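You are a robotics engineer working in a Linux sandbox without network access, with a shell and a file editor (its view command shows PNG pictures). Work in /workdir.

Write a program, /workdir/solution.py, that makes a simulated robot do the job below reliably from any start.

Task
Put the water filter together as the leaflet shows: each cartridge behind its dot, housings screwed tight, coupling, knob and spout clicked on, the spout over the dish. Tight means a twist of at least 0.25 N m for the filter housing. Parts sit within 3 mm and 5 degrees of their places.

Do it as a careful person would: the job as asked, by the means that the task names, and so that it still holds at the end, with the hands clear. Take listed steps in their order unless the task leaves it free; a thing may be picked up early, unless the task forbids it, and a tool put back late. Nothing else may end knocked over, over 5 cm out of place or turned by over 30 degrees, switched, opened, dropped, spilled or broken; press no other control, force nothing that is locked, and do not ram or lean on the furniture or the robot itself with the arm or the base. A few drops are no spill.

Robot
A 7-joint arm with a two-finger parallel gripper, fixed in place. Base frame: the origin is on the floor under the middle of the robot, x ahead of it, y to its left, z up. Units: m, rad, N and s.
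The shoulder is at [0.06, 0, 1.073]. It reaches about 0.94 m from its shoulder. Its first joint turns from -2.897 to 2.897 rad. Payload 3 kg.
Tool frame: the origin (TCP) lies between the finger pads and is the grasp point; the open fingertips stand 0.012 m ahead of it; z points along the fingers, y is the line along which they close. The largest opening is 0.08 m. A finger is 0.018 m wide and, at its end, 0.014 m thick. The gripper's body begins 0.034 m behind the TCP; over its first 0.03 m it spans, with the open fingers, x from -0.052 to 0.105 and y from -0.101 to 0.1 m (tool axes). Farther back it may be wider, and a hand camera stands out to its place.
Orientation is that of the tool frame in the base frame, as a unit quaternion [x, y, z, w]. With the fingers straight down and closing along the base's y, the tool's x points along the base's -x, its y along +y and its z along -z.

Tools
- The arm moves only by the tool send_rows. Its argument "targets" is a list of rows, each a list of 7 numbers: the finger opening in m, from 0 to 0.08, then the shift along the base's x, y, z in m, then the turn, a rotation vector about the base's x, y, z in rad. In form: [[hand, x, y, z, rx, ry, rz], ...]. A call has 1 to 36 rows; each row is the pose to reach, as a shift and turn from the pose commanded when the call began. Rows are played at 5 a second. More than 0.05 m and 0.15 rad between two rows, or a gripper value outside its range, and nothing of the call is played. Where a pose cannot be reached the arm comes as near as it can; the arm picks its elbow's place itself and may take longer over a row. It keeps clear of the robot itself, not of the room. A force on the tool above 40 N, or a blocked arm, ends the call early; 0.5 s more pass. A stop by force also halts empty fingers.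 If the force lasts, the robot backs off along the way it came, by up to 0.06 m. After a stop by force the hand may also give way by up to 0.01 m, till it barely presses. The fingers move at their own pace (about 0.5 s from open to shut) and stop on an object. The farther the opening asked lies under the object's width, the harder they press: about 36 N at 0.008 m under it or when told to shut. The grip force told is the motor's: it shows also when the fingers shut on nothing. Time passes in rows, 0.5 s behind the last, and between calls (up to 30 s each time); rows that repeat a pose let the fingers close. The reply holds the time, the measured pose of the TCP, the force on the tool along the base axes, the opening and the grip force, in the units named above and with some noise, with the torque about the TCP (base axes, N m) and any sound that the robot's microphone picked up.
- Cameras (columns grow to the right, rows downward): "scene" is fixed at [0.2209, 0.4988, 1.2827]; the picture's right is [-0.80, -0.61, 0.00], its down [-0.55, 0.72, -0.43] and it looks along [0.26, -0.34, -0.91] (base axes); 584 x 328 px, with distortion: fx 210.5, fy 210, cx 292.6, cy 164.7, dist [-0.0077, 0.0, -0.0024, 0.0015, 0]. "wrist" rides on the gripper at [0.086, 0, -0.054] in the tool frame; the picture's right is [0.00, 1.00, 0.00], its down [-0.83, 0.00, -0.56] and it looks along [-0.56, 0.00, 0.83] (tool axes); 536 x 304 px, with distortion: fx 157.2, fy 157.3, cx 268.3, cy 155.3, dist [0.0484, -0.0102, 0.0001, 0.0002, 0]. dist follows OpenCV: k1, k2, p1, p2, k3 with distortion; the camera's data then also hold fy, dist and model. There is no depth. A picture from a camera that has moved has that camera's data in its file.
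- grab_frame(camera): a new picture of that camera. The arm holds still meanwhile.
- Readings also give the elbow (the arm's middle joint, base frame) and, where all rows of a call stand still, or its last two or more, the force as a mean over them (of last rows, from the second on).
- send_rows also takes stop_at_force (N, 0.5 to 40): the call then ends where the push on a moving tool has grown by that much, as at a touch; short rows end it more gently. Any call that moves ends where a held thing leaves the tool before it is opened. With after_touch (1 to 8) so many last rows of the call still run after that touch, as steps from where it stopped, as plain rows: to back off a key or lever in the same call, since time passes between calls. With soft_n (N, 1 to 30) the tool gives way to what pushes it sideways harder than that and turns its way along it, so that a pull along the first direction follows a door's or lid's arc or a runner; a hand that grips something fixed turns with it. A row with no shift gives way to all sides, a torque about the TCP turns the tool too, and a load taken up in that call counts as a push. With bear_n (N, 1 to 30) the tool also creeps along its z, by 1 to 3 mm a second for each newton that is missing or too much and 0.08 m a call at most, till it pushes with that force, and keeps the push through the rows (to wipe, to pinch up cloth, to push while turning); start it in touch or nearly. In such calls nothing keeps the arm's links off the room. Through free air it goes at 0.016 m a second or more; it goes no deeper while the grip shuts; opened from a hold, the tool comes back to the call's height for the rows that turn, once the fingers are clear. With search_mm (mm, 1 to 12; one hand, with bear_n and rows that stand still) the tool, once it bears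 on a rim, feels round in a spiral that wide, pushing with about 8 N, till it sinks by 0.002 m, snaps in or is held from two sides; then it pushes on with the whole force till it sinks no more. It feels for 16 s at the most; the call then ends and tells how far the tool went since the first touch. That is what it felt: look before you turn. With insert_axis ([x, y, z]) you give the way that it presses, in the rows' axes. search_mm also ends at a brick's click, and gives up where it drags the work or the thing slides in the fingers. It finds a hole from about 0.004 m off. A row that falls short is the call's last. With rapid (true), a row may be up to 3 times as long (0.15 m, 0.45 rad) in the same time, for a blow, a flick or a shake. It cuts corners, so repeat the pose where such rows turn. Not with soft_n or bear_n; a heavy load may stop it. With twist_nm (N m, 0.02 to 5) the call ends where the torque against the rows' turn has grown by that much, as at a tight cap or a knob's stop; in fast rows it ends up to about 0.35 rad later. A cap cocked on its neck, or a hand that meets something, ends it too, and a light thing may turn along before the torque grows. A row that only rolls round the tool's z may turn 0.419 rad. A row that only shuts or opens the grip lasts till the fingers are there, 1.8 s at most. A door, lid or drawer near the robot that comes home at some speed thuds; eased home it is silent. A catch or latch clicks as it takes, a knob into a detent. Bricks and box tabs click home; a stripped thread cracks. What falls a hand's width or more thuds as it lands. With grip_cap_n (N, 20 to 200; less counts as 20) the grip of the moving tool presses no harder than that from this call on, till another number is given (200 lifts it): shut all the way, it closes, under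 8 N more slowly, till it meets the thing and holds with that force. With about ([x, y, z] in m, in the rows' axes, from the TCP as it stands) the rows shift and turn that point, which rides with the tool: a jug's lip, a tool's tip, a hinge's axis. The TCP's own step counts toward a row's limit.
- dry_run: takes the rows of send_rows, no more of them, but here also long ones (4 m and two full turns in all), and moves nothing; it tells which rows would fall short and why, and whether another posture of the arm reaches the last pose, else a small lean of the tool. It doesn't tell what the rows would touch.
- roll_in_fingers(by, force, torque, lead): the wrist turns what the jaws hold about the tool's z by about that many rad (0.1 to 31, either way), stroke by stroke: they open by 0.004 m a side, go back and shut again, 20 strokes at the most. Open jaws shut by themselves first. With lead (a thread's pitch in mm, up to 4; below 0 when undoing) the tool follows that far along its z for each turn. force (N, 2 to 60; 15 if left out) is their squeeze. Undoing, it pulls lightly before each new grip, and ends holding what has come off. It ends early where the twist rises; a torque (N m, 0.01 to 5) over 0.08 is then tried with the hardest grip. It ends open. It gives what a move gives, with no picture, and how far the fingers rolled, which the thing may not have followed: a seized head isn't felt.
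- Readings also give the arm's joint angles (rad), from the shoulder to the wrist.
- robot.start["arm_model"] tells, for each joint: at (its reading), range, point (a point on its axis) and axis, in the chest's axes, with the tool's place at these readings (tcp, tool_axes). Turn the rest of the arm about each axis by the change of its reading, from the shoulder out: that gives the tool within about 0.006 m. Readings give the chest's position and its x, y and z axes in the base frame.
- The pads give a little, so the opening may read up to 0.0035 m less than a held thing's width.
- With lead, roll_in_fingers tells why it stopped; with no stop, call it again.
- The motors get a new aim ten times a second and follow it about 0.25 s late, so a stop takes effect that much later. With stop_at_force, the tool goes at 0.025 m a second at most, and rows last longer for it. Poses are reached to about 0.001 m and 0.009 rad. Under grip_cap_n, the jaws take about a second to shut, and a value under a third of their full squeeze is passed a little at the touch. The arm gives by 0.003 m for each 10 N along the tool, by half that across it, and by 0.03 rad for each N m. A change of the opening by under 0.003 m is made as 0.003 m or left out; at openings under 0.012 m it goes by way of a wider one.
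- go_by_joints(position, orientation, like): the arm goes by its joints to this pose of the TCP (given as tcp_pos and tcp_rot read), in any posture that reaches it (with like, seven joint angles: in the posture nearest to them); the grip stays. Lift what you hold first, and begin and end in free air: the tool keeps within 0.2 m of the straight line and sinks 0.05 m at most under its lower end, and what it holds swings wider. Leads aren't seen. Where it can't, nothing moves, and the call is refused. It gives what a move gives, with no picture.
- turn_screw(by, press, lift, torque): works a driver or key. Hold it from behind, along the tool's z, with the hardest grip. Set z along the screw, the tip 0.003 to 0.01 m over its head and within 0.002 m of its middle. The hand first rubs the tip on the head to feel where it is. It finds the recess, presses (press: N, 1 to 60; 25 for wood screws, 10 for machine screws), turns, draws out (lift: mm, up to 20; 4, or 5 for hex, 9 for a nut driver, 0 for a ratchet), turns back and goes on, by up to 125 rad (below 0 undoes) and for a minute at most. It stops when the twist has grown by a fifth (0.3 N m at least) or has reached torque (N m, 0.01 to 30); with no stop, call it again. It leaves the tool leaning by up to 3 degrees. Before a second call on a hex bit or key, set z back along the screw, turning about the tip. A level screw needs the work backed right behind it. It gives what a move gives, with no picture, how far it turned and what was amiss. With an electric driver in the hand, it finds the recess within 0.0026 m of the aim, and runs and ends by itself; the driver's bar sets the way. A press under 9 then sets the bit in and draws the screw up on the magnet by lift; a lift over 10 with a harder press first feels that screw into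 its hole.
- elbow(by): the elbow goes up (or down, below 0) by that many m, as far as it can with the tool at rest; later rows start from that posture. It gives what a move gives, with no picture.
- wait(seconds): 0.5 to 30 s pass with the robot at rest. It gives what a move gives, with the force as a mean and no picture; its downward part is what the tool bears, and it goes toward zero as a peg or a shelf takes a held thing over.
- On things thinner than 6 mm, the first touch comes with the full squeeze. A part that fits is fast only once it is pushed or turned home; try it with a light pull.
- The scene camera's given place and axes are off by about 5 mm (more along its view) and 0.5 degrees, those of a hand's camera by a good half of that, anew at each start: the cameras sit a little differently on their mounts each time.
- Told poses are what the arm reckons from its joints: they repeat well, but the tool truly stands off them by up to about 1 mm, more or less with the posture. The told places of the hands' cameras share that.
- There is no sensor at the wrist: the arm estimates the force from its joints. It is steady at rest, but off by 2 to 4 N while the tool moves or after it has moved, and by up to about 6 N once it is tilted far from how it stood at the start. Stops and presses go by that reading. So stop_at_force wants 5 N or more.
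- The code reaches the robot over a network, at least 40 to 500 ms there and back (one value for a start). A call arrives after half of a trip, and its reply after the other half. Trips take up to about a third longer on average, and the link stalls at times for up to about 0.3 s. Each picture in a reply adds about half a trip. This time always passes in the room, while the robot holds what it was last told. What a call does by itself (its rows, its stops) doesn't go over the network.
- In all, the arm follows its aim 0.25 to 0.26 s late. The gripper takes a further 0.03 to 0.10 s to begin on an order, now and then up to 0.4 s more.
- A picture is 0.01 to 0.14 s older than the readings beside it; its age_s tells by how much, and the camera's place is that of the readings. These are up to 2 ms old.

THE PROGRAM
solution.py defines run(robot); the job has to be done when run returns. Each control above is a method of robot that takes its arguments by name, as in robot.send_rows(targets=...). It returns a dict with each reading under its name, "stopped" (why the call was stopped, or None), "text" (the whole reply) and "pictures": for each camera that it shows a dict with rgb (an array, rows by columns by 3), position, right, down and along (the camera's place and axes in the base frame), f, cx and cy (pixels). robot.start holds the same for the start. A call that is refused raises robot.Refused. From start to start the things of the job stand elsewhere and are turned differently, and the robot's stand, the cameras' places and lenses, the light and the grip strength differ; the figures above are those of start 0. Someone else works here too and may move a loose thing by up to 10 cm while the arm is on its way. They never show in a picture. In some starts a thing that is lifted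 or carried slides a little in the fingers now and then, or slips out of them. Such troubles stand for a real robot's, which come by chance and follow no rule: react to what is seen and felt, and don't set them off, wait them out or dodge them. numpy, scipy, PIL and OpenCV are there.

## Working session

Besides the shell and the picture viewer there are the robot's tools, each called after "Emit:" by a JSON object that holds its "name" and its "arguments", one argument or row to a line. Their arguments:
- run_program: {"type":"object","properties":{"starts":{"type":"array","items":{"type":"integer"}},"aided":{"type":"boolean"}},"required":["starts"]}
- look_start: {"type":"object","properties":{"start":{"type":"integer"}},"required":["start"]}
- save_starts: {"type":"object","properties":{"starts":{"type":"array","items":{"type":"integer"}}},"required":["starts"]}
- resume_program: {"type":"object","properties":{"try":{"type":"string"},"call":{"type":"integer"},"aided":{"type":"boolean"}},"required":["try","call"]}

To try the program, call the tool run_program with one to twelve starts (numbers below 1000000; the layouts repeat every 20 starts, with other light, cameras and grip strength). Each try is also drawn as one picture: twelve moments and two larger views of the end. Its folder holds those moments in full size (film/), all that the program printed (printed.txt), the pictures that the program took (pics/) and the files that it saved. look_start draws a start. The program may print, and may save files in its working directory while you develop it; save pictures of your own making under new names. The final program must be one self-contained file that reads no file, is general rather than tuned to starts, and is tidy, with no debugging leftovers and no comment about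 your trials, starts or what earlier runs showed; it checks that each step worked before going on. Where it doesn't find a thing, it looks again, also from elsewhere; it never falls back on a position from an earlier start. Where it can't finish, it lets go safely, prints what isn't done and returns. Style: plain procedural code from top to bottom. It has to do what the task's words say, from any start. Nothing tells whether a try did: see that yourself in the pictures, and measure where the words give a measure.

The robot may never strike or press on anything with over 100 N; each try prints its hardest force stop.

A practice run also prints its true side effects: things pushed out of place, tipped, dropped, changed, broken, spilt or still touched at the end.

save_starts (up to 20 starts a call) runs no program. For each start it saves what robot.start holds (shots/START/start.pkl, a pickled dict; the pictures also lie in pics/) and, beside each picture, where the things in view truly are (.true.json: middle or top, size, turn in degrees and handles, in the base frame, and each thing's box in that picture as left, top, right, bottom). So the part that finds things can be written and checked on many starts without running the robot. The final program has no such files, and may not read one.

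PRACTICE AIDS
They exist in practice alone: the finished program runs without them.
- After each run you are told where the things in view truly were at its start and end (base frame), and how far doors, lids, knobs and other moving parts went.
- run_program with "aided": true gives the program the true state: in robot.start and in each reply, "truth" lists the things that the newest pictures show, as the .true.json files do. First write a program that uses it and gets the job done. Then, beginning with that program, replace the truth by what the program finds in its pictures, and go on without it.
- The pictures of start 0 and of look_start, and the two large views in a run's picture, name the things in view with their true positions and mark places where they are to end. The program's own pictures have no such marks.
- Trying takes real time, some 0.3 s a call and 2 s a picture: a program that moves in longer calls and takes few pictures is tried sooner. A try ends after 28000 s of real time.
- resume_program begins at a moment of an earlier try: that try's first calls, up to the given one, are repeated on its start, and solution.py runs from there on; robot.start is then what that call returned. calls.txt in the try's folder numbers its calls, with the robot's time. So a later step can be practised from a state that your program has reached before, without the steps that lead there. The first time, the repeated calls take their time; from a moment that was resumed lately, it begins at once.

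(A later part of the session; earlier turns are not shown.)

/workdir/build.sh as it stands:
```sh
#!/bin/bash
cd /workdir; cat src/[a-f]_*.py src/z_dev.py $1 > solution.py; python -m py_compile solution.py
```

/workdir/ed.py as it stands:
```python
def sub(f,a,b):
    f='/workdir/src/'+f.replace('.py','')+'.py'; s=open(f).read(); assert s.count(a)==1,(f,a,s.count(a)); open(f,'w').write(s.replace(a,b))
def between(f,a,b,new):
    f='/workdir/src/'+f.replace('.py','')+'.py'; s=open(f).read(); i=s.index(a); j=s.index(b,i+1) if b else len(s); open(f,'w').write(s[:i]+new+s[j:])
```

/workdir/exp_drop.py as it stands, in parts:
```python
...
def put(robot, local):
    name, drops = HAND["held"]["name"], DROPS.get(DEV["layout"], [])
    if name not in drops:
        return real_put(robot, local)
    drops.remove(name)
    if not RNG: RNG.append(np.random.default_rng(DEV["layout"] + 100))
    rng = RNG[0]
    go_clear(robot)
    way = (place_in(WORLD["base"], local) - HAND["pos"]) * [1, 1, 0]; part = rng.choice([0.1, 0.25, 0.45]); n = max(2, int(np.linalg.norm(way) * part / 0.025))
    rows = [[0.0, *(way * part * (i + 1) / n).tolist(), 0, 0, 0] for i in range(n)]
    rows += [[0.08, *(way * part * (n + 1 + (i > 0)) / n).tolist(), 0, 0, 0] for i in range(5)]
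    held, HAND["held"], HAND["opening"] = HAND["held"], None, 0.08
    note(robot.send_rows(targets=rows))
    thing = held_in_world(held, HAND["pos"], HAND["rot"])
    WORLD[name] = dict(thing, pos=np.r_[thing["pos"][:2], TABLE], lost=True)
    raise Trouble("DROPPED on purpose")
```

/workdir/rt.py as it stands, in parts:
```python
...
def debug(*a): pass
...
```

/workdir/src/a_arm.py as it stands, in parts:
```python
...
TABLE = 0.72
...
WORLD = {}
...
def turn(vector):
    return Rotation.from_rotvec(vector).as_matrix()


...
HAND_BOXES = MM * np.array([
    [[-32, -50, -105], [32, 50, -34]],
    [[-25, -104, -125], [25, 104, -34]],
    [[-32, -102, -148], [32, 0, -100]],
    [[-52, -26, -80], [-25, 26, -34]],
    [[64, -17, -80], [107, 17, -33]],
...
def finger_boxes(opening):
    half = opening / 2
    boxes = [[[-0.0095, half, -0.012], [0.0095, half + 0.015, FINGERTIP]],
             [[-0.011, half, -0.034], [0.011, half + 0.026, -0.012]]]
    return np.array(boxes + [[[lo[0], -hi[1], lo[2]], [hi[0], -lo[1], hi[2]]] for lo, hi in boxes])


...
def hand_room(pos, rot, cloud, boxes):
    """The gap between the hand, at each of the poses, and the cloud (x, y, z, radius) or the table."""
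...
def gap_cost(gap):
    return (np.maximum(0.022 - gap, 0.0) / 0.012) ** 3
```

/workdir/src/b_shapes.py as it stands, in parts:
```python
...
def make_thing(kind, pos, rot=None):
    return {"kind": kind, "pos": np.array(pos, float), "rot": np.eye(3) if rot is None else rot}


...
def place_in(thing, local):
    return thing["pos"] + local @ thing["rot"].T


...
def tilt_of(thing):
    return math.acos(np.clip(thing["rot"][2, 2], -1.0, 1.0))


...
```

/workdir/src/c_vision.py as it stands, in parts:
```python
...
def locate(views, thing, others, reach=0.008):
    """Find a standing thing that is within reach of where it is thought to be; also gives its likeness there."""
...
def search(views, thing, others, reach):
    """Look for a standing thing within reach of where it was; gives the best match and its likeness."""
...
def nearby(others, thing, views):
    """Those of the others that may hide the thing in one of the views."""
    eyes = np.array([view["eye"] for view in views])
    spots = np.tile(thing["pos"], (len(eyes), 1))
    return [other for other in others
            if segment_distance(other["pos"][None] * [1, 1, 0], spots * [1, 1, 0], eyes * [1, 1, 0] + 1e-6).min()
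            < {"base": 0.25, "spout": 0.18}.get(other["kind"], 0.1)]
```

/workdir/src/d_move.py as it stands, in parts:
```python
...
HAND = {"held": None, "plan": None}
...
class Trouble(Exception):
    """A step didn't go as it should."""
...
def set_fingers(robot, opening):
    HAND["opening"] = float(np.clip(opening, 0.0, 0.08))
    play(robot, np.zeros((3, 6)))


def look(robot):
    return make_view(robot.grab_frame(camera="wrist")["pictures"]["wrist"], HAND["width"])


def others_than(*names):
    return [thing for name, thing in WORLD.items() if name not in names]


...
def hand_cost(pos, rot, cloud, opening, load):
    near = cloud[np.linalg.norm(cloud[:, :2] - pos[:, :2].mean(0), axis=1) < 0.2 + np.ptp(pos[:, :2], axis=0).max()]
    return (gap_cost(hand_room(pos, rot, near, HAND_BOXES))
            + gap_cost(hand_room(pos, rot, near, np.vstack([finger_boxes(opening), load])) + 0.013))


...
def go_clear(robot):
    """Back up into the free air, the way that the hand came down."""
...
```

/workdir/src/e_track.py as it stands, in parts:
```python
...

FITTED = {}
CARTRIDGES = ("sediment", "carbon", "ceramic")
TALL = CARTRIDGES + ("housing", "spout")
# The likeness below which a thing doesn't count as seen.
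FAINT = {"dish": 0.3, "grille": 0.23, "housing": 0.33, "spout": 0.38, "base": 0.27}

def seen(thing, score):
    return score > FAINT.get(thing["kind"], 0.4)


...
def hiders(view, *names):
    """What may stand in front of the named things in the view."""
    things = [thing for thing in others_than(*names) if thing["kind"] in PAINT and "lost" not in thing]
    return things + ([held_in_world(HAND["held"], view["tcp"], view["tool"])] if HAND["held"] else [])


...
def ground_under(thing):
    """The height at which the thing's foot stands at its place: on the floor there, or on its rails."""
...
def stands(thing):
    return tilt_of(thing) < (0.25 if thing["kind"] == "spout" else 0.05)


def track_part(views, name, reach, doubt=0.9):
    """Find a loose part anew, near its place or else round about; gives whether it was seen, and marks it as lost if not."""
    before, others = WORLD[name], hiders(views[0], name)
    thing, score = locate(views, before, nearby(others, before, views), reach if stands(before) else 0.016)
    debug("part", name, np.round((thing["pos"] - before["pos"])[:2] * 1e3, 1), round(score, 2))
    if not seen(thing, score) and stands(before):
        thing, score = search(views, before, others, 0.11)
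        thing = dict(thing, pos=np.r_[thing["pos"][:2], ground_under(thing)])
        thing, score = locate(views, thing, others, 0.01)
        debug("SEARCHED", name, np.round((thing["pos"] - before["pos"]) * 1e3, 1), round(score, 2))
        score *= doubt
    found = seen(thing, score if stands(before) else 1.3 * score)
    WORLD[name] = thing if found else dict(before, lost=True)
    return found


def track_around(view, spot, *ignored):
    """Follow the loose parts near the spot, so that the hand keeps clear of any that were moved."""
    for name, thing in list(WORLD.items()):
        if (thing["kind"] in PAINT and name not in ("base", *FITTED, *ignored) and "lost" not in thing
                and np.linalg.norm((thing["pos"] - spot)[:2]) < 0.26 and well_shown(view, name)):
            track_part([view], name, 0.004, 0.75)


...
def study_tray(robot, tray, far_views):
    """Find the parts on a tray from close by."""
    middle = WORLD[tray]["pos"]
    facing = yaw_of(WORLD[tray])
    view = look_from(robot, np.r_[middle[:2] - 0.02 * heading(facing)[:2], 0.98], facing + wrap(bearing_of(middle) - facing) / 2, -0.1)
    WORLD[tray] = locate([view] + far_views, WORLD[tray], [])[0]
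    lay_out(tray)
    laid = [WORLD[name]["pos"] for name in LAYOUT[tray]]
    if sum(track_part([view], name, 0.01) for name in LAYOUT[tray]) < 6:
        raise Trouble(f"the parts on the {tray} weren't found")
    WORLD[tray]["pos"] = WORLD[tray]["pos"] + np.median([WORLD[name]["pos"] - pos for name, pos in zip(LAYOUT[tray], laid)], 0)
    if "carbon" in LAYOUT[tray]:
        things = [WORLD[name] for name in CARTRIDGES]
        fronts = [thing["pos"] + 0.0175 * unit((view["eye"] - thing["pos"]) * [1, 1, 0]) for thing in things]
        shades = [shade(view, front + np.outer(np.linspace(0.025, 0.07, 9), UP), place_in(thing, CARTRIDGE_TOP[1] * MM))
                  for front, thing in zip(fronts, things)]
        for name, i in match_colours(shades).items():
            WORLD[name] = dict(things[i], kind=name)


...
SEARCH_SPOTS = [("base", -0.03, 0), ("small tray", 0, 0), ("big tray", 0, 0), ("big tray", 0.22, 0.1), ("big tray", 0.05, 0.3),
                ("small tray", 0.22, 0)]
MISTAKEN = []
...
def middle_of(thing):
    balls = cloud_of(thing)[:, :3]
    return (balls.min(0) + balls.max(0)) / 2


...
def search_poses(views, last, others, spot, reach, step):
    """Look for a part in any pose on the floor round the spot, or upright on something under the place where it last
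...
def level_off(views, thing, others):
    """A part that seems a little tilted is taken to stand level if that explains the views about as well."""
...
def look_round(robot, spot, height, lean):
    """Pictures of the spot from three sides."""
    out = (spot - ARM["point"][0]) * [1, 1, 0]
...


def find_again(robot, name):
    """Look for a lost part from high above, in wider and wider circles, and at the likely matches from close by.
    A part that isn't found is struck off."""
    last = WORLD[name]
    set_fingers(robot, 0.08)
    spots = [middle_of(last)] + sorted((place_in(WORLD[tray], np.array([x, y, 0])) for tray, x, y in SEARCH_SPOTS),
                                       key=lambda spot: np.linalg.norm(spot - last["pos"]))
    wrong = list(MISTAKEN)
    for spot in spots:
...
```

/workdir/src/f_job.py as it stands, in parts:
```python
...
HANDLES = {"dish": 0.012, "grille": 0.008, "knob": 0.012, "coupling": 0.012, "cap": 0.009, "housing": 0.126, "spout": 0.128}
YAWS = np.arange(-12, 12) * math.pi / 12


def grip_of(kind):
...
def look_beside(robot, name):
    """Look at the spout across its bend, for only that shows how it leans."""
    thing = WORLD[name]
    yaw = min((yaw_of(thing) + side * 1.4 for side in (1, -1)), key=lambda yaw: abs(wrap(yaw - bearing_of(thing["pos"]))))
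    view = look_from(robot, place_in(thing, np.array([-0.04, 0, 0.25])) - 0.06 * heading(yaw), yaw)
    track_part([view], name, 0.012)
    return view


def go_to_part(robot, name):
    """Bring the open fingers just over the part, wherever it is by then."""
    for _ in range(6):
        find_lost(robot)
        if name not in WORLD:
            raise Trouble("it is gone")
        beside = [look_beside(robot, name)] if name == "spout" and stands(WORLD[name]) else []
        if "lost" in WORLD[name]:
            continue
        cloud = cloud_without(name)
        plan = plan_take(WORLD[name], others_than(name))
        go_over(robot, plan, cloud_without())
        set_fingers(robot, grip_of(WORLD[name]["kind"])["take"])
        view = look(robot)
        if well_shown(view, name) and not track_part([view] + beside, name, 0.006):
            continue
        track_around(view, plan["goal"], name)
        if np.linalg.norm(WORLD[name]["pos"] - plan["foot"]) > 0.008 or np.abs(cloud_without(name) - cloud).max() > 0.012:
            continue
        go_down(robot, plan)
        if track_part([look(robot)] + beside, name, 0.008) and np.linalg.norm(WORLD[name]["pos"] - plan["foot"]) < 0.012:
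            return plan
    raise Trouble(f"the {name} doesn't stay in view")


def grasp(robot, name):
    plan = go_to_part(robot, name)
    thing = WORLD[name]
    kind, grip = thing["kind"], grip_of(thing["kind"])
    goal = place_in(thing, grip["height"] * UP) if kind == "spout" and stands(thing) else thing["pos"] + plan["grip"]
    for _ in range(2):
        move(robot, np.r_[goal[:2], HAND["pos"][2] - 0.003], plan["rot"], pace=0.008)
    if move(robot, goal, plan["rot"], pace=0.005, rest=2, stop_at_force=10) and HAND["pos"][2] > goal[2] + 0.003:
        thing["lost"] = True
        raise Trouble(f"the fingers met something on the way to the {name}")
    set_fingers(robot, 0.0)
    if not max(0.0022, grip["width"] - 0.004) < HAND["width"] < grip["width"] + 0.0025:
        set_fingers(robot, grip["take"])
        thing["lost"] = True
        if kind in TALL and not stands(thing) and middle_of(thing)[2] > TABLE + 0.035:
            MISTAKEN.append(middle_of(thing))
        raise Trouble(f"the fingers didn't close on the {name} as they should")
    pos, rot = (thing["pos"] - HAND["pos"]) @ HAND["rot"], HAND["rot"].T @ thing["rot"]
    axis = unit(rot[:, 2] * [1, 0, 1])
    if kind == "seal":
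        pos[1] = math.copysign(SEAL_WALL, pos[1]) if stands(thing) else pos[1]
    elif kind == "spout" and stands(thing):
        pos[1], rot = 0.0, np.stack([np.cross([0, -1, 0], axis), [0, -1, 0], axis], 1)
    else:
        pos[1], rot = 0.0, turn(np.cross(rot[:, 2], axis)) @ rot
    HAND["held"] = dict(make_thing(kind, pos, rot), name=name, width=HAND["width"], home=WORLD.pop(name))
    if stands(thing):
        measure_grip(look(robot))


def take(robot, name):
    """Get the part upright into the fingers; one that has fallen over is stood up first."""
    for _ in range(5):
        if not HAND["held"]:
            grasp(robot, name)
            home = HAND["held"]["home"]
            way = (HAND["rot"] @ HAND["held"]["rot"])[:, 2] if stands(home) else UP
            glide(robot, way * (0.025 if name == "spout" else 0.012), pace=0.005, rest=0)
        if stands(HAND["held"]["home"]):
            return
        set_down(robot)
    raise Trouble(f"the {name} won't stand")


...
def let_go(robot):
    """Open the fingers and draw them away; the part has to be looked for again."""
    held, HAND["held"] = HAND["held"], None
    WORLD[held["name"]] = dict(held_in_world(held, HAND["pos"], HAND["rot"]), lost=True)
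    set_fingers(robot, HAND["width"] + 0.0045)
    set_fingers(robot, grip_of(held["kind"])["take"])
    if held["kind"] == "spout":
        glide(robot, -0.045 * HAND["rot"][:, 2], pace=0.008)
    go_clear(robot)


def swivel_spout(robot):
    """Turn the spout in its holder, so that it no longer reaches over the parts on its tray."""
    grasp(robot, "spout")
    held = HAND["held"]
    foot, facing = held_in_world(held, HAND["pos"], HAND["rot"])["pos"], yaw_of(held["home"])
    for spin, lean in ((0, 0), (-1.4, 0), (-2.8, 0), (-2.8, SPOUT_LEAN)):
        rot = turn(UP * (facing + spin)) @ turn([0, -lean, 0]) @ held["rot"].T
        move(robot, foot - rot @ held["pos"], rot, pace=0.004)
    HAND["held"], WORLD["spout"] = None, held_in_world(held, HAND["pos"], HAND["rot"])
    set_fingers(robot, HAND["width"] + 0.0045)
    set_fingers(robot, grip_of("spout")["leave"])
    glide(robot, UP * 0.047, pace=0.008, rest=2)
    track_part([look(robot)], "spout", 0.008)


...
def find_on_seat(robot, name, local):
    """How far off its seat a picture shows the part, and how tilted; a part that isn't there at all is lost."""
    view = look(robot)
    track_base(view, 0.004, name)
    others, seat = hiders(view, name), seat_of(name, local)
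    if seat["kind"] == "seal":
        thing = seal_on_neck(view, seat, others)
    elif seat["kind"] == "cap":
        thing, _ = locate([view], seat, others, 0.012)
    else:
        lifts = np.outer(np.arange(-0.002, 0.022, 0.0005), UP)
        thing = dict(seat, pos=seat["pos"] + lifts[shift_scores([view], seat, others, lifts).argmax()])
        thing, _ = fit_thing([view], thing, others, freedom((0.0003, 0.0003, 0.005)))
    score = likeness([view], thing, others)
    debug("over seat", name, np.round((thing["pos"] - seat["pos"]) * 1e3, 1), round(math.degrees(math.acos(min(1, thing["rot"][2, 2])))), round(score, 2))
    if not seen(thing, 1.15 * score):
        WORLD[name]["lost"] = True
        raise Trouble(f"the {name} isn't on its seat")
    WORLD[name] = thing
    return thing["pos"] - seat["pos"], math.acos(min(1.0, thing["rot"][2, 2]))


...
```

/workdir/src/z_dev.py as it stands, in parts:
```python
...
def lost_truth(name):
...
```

```bash
cd /workdir && cp -r src src_032 && cat > t.py <<'EOF'
from ed import *
# ---- tracking
between('e_track','def track_part(','def track_around(','''def track_part(views, name, reach, passing=False):
    """Find a loose part anew, near its place or else round about; gives whether it was seen, and marks it as lost if not.
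    Seen in passing, it is left where it is as long as it shows there faintly."""
    before, others = WORLD[name], hiders(views[0], name)
    thing, score = locate(views, before, nearby(others, before, views), reach if stands(before) else 0.016)
    debug("part", name, np.round((thing["pos"] - before["pos"])[:2] * 1e3, 1), round(score, 2))
    if passing and not seen(thing, score) and seen(thing, 1.7 * score):
        return True
    if not seen(thing, score) and stands(before):
        moved, _ = search(views, before, others, 0.11)
        moved, better = locate(views, dict(moved, pos=np.r_[moved["pos"][:2], ground_under(moved)]), others, 0.01)
        debug("SEARCHED", name, np.round((moved["pos"] - before["pos"]) * 1e3, 1), round(score, 2), round(better, 2))
        if better > 1.5 * score:
            thing, score = moved, (0.75 if passing else 0.9) * better
    found = seen(thing, score if stands(before) else 1.3 * score)
    WORLD[name] = thing if found else dict(before, lost="unseen")
    return found


''')
sub('e_track','''            track_part([view], name, 0.004, 0.75)''','''            track_part([view], name, 0.004, passing=True)''')
sub('e_track','''name not in ("base", *FITTED, *ignored) and "lost" not in thing''','''name not in ("base", *FITTED, *ignored, *MISSED) and "lost" not in thing''')
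sub('e_track','''track_part([view], name, 0.01) for name''','''track_part([view], name, 0.01, passing=True) for name''')
sub('e_track','''FITTED = {}
''','''FITTED = {}
MISSED = set()
''')
sub('e_track','''FAINT = {"dish": 0.3, "grille": 0.23, "housing": 0.33, "spout": 0.38, "base": 0.27}''','''FAINT = {"dish": 0.3, "grille": 0.23, "housing": 0.33, "spout": 0.38, "base": 0.27, "sediment": 0.36}''')
between('e_track','def find_again(',None,'''def look_close(robot, name, guess):
    """Look from close by where a lost part may be; gives whether it is there."""
    middle = middle_of(guess)
    WORLD[name] = dict(guess, lost="unseen")
    views = look_round(robot, middle, middle[2] + (0.15 if guess["kind"] in TALL else 0.085), 0.0)
    thing, score = search_poses(views, guess, [other for other in others_than() if "lost" not in other], middle, 0, 0.003)[0]
    debug("NEAR", name, middle_of(thing), round(math.degrees(tilt_of(thing))), score, lost_truth(name))
    if seen(thing, score):
        thing.pop("lost", None)
        WORLD[name] = level_off(views, thing, nearby(hiders(views[0], name), thing, views))
        debug("FOUND", name, WORLD[name]["pos"], round(math.degrees(tilt_of(WORLD[name]))))
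    return seen(thing, score)


def find_again(robot, name, widely):
    """Look for a lost part where it last was, then from high above and at the likely matches; gives whether it was found."""
    last = WORLD[name]
    go_clear(robot)
    set_fingers(robot, 0.08)
    if last["lost"] == "unseen" and look_close(robot, name, last):
        return True
    spots = [middle_of(last)] + sorted((place_in(WORLD[tray], np.array([x, y, 0])) for tray, x, y in SEARCH_SPOTS if widely),
                                       key=lambda spot: np.linalg.norm(spot - last["pos"]))
    wrong = list(MISTAKEN)
    for spot in spots:
        views = look_round(robot, spot, 1.0, -0.15)
        track_around(views[1], spot)
        tries = 0
        for guess, score in search_poses(views, last, [other for other in others_than() if "lost" not in other], spot, 0.2, 0.006):
            if tries < 2 and seen(guess, 1.35 * score) and all(np.linalg.norm(middle_of(guess) - place) > 0.03 for place in wrong):
                debug("FAR", name, middle_of(guess), round(math.degrees(tilt_of(guess))), score, lost_truth(name))
                if look_close(robot, name, guess):
                    return True
                tries += 1
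                wrong.append(middle_of(guess))
    return False


def find_lost(robot, wanted):
    """Look for the lost parts. If the wanted one isn't found it is struck off; the others wait for their turn."""
    for name in list(WORLD):
        last = WORLD[name]
        if "lost" in last and not find_again(robot, name, name == wanted):
            WORLD[name] = make_thing(last["kind"], last["pos"], last["rot"])
            MISSED.add(name)
            if name == wanted:
                del WORLD[name]
                raise Trouble("it isn't to be found")
''')
sub('d_move','''pos=np.r_[thing["pos"][:2], TABLE], lost=True)''','''pos=np.r_[thing["pos"][:2], TABLE], lost="fallen")''')
sub('d_move','''    return (gap_cost(hand_room(pos, rot, near, HAND_BOXES))
            + gap_cost(hand_room(pos, rot, near, np.vstack([finger_boxes(opening), load])) + 0.013))''','''    fingers = hand_room(pos, rot, near, np.vstack([finger_boxes(opening), load]))
    return gap_cost(hand_room(pos, rot, near, HAND_BOXES)) + gap_cost(fingers + 0.013) + 3000 * np.maximum(0.002 - fingers, 0.0)''')
sub('f_job','''        find_lost(robot)
        if name not in WORLD:
            raise Trouble("it is gone")
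''','''        find_lost(robot, name)
''')
sub('f_job','''track_part([view] + beside, name, 0.006):''','''track_part([view] + beside, name, 0.006, passing=True):''')
sub('f_job','''    track_part([view], name, 0.012)
    return view''','''    track_part([view], name, 0.012, passing=True)
    return view''')
sub('f_job','''track_part([look(robot)], "spout", 0.008)''','''track_part([look(robot)], "spout", 0.008, passing=True)''')
sub('f_job','''        thing["lost"] = True
        raise Trouble(f"the fingers met''','''        thing["lost"] = "unseen"
        BLOCKED.append((goal, plan["rot"]))
        raise Trouble(f"the fingers met''')
sub('f_job','''        thing["lost"] = True
        if kind in TALL and not''','''        thing["lost"] = "unseen"
        BLOCKED.append((goal, plan["rot"]))
        if kind in TALL and not''')
sub('f_job','''HAND["rot"]), lost=True)''','''HAND["rot"]), lost="unseen")''')
sub('f_job','''    if not seen(thing, 1.15 * score):
        WORLD[name]["lost"] = True''','''    if not seen(thing, 1.45 * score):
        WORLD[name]["lost"] = "unseen"''')
sub('f_job','''            if not HAND["held"]:
                find_lost(robot)
                if name not in WORLD:
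                    return
''','''            if not HAND["held"]:
                if name not in WORLD:
                    return
                find_lost(robot, name)
''')
sub('f_job','''YAWS = np.arange(-12, 12) * math.pi / 12
''','''YAWS = np.arange(-12, 12) * math.pi / 12
BLOCKED = []
''')
s=open('exp_drop.py').read().replace('lost=True','lost="fallen"'); open('exp_drop.py','w').write(s)
EOF
python t.py && ./build.sh && cat dv.py | head -30 && cat rf.py && time python rt.py 2>&1 | cut -c1-330
```

```text
from tools import *
import tools
for f in ('a_arm','b_shapes','c_vision','d_move','e_track','f_job'): exec(open(f'/workdir/src/{f}.py').read())
def overlay(view,things,k=3,g=1.3,pad=12,rgb=None,full=False):
    im=gain(up(view['image'] if rgb is None else rgb,k),g); allp=[]
    for t in things:
        pts,px,nn=seen_edges(aim_view(view),t,[o for o in things if o is not t]); allp.append(px)
        for u in px: cv2.circle(im,(int(round((u[0]+.5)*k-.5)),int(round((u[1]+.5)*k-.5))),0 if k<3 else 1,(0,255,0),-1)
    uv=np.vstack(allp)
    if len(uv) and not full:
        lo=np.maximum((uv.min(0)-pad)*k,0).astype(int); hi=((uv.max(0)+pad)*k).astype(int); im=im[lo[1]:hi[1],lo[0]:hi[0]]
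    return np.ascontiguousarray(im[::-1,::-1])
def debug(*a): print('   ',*a)
from rt import *
import time
def lean(r): return math.atan2(-r[2,0],-r[2,2])
def one(s):
    try: world(s)
    except Exception as e: return ''
    rng=np.random.default_rng(s); o=[]
    for name,local in steps():
        th=WORLD.pop(name); kind=th['kind']; seat=place_in(WORLD['base'],local)
        if rng.random()<0.25 and kind!='grille':
            P=[p for p in rest_poses(kind) if tilt_of(p)>0.3]; cloud=cloud_without()
            for _ in range(200):
                p=P[rng.integers(len(P))] if kind not in('knob','cap') or rng.random()<0.6 else P[-1]
                at=th['pos']+rng.random()*(seat-th['pos'])+rng.normal(size=3)*0.06; at[2]=floor_at(at[None])[0]
                f=dict(p,pos=p['pos']+at); c=cloud_of(f)
                if at[2]<TABLE+0.01 and np.linalg.norm(at[:2])>0.33 and np.linalg.norm(c[:,None,:3]-cloud[None,:,:3],axis=2).min()>0.011: break
            t0=time.time(); txt=f"{name} {math.degrees(tilt_of(f)):.0f} r{np.linalg.norm(at[:2]):.2f}:"
            try:
                p=plan_take(f,others_than()); txt+=f" take {p['cost']:.1f} l{lean(p['rot']):.2f}"
                held=dict(make_thing(kind,(f['pos']-p['goal'])@p['rot'],p['rot'].T@f['rot']),name=name,home=f)
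                d=plan_set_down(held,cloud); st,c=route(p['joints'],d['joints'],cloud,held)
                txt+=f" down {d['cost']:.1f} l{lean(d['rot']):.2f} h{(d['goal'][2]-TABLE)*1e3:.0f} q5 {d['final'][4]:.1f} route {c:.1f}/{len(st)}"
            except Trouble as e: txt+=' '+str(e)
            o.append(f"{s} {txt} {time.time()-t0:.0f}s")
        WORLD[name]=make_thing(kind,seat,WORLD['base']['rot']); FITTED[name]=local
    return '\n'.join(o)
if __name__=='__main__':
    from multiprocessing import Pool
    for r in Pool(2).imap(one,[int(x) for x in sys.argv[1:]] or range(20)): print(r,flush=True)
0 base0.11 legs34 back(0.11, 'p-housing 3') 
1 base0.15 legs38 back(0.15, 'p-spout') t-dish:p3.3 r0.0 n3 ln0.2 q5 0.6 z0.98; t-cap 1:p4.1 r0.0 n1 ln-0.2 q5 0.9 z0.98; t-cap 2:p2.7 r0.0 n1 ln-0.0 q5 1.0 z0.99
2 base0.14 legs34 back(0.14, 'p-spout') 
3 base0.10 legs34 back(0.11, 'p-spout') 
4 base0.10 legs34 back(0.11, 'p-housing 2') 
5 base0.12 legs48 back(0.24, 'p-dish') t-dish:p4.1 r1.8 n4 ln0.2 q5 0.6 z1.13; p-dish:p12.9 r3.2 n4 ln0.2 q5 0.2 z1.13; p-grille:p3.6 r0.0 n1 ln0.2 q5 0.7 z0.96; t-cap 1:p5.0 r0.0 n4 ln-0.2 q5 1.4 z0.95; t-cap 2:p2.6 r0.0 n1 ln-0.0 q5 1.1 z0.98; p-spout:p0.0 r4.5 n4 ln-0.0 q5 0.0 z1.13
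6 base0.12 legs34 back(0.15, 'p-spout') 
7 base0.10 legs37 back(0.13, 'p-housing 3') t-dish:p5.5 r0.0 n1 ln-0.6 q5 -0.8 z0.98; p-dish:p7.6 r0.0 n1 ln-0.5 q5 -0.0 z0.99; p-grille:p19.2 r0.0 n1 ln0.4 q5 -0.3 z0.97; t-cap 1:p8.1 r0.0 n1 ln-0.7 q5 -0.8 z0.95; t-cap 2:p8.0 r0.0 n3 ln-0.0 q5 2.0 z1.00; t-cap 3:p3.5 r0.0 n1 ln-0.2 q5 -0.9 z0.96
8 base0.15 legs34 back(0.17, 'p-spout') 
9 base0.13 legs34 back(0.14, 'p-housing 2') 
10 base0.15 legs46 back(0.24, 't-dish') t-dish:p4.7 r3.5 n4 ln0.2 q5 0.5 z1.13; p-dish:p7.5 r4.2 n3 ln0.2 q5 -0.7 z1.13; t-cap 1:p5.5 r0.0 n3 ln-0.2 q5 1.5 z0.95; p-spout:p0.0 r5.3 n4 ln0.0 q5 0.0 z1.13
11 base0.14 legs35 back(0.16, 'p-spout') t-dish:p4.5 r0.0 n1 ln-0.6 q5 -0.8 z0.99; p-dish:p7.6 r0.0 n1 ln-0.6 q5 -0.0 z0.99; p-grille:p3.7 r0.0 n1 ln0.4 q5 -0.5 z0.97; t-cap 1:p11.3 r0.0 n1 ln-0.7 q5 -0.7 z0.95; t-cap 2:p108.9 r0.0 n2 ln0.2 q5 2.5 z1.01; t-cap 3:p5.3 r0.0 n1 ln-0.2 q5 -1.4 z0.96
12 base0.14 legs34 back(0.13, 'p-spout') 
13 base0.15 legs40 back(0.21, 't-dish') t-dish:p3.2 r0.0 n4 ln0.2 q5 0.7 z1.13; t-cap 1:p5.3 r0.0 n1 ln-0.2 q5 1.1 z0.97; t-cap 2:p9.1 r0.0 n2 ln-0.2 q5 1.5 z1.00; t-cap 3:p3.3 r0.0 n1 ln-0.4 q5 -0.2 z0.98
14 base0.14 legs34 back(0.13, 'p-spout') 
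15 base0.11 legs34 back(0.13, 'p-spout') 
16 base0.10 legs34 back(0.1, 'p-housing 3') 
17 base0.12 legs36 back(0.13, 'p-housing 2') t-cap 2:p3.5 r0.1 n1 ln-0.0 q5 1.2 z1.01
18 base0.15 legs40 back(0.16, 't-dish') t-dish:p6.0 r3.4 n2 ln0.2 q5 0.6 z1.11; t-cap 1:p6.7 r0.0 n3 ln-0.2 q5 1.5 z1.00; t-cap 2:p4.2 r0.0 n1 ln-0.0 q5 1.0 z0.98
19 base0.10 legs35 back(0.13, 'p-cap 2') t-dish:p4.8 r0.0 n1 ln-0.6 q5 -0.3 z0.98; p-dish:p7.6 r0.0 n1 ln-0.5 q5 -0.1 z1.01; p-grille:p3.6 r0.0 n1 ln0.4 q5 -0.4 z0.97; t-cap 1:p80.7 r0.0 n1 ln-0.2 q5 -2.7 z0.98; t-cap 2:p109.2 r0.4 n1 ln0.2 q5 2.6 z1.04; t-cap 3:p5.6 r0.0 n1 ln-0.4 q5 -0.7 z0.96
real	2m27.326s
user	4m39.076s
sys	0m0.937s
```

```bash
cd /workdir && SP=-2.8 python rt.py 1 5 7 10 11 13 17 18 19 2>&1 | cut -c1-330
```

```text
1 base0.15 legs34 back(0.15, 'p-housing 3') 
5 base0.12 legs34 back(0.14, 'p-spout') t-cap 2:p2.5 r0.0 n1 ln-0.0 q5 -1.1 z0.98
7 base0.10 legs34 back(0.13, 'p-housing 3') t-dish:p4.4 r0.0 n1 ln-0.0 q5 1.0 z0.98; t-cap 1:p3.6 r0.0 n1 ln-0.7 q5 -0.2 z0.95; t-cap 2:p3.2 r0.0 n1 ln-0.5 q5 -0.2 z0.97; t-cap 3:p3.3 r0.0 n1 ln-0.2 q5 -0.7 z0.97
10 base0.15 legs34 back(0.14, 'p-housing 3') 
11 base0.14 legs34 back(0.15, 'p-housing 3') t-dish:p3.9 r0.0 n1 ln-0.2 q5 1.0 z0.98; t-cap 1:p4.0 r0.0 n1 ln-0.7 q5 -0.0 z0.95; t-cap 2:p4.3 r0.0 n1 ln-0.6 q5 -0.0 z0.98; t-cap 3:p3.3 r0.0 n1 ln-0.4 q5 -0.3 z0.98
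13 base0.15 legs34 back(0.14, 'p-spout') 
17 base0.12 legs34 back(0.13, 'p-housing 2') 
18 base0.15 legs34 back(0.14, 'p-housing 3') t-dish:p3.1 r0.0 n1 ln-0.0 q5 -1.2 z0.98; t-cap 1:p3.3 r0.0 n1 ln-0.6 q5 -0.2 z0.95
19 base0.10 legs34 back(0.13, 'p-housing 3') t-dish:p4.3 r0.0 n1 ln-0.0 q5 1.0 z0.98; t-cap 1:p3.4 r0.0 n1 ln-0.7 q5 0.0 z0.95; t-cap 2:p3.7 r0.0 n1 ln-0.7 q5 -0.2 z0.98; t-cap 3:p3.1 r0.0 n1 ln-0.6 q5 0.0 z0.97
```

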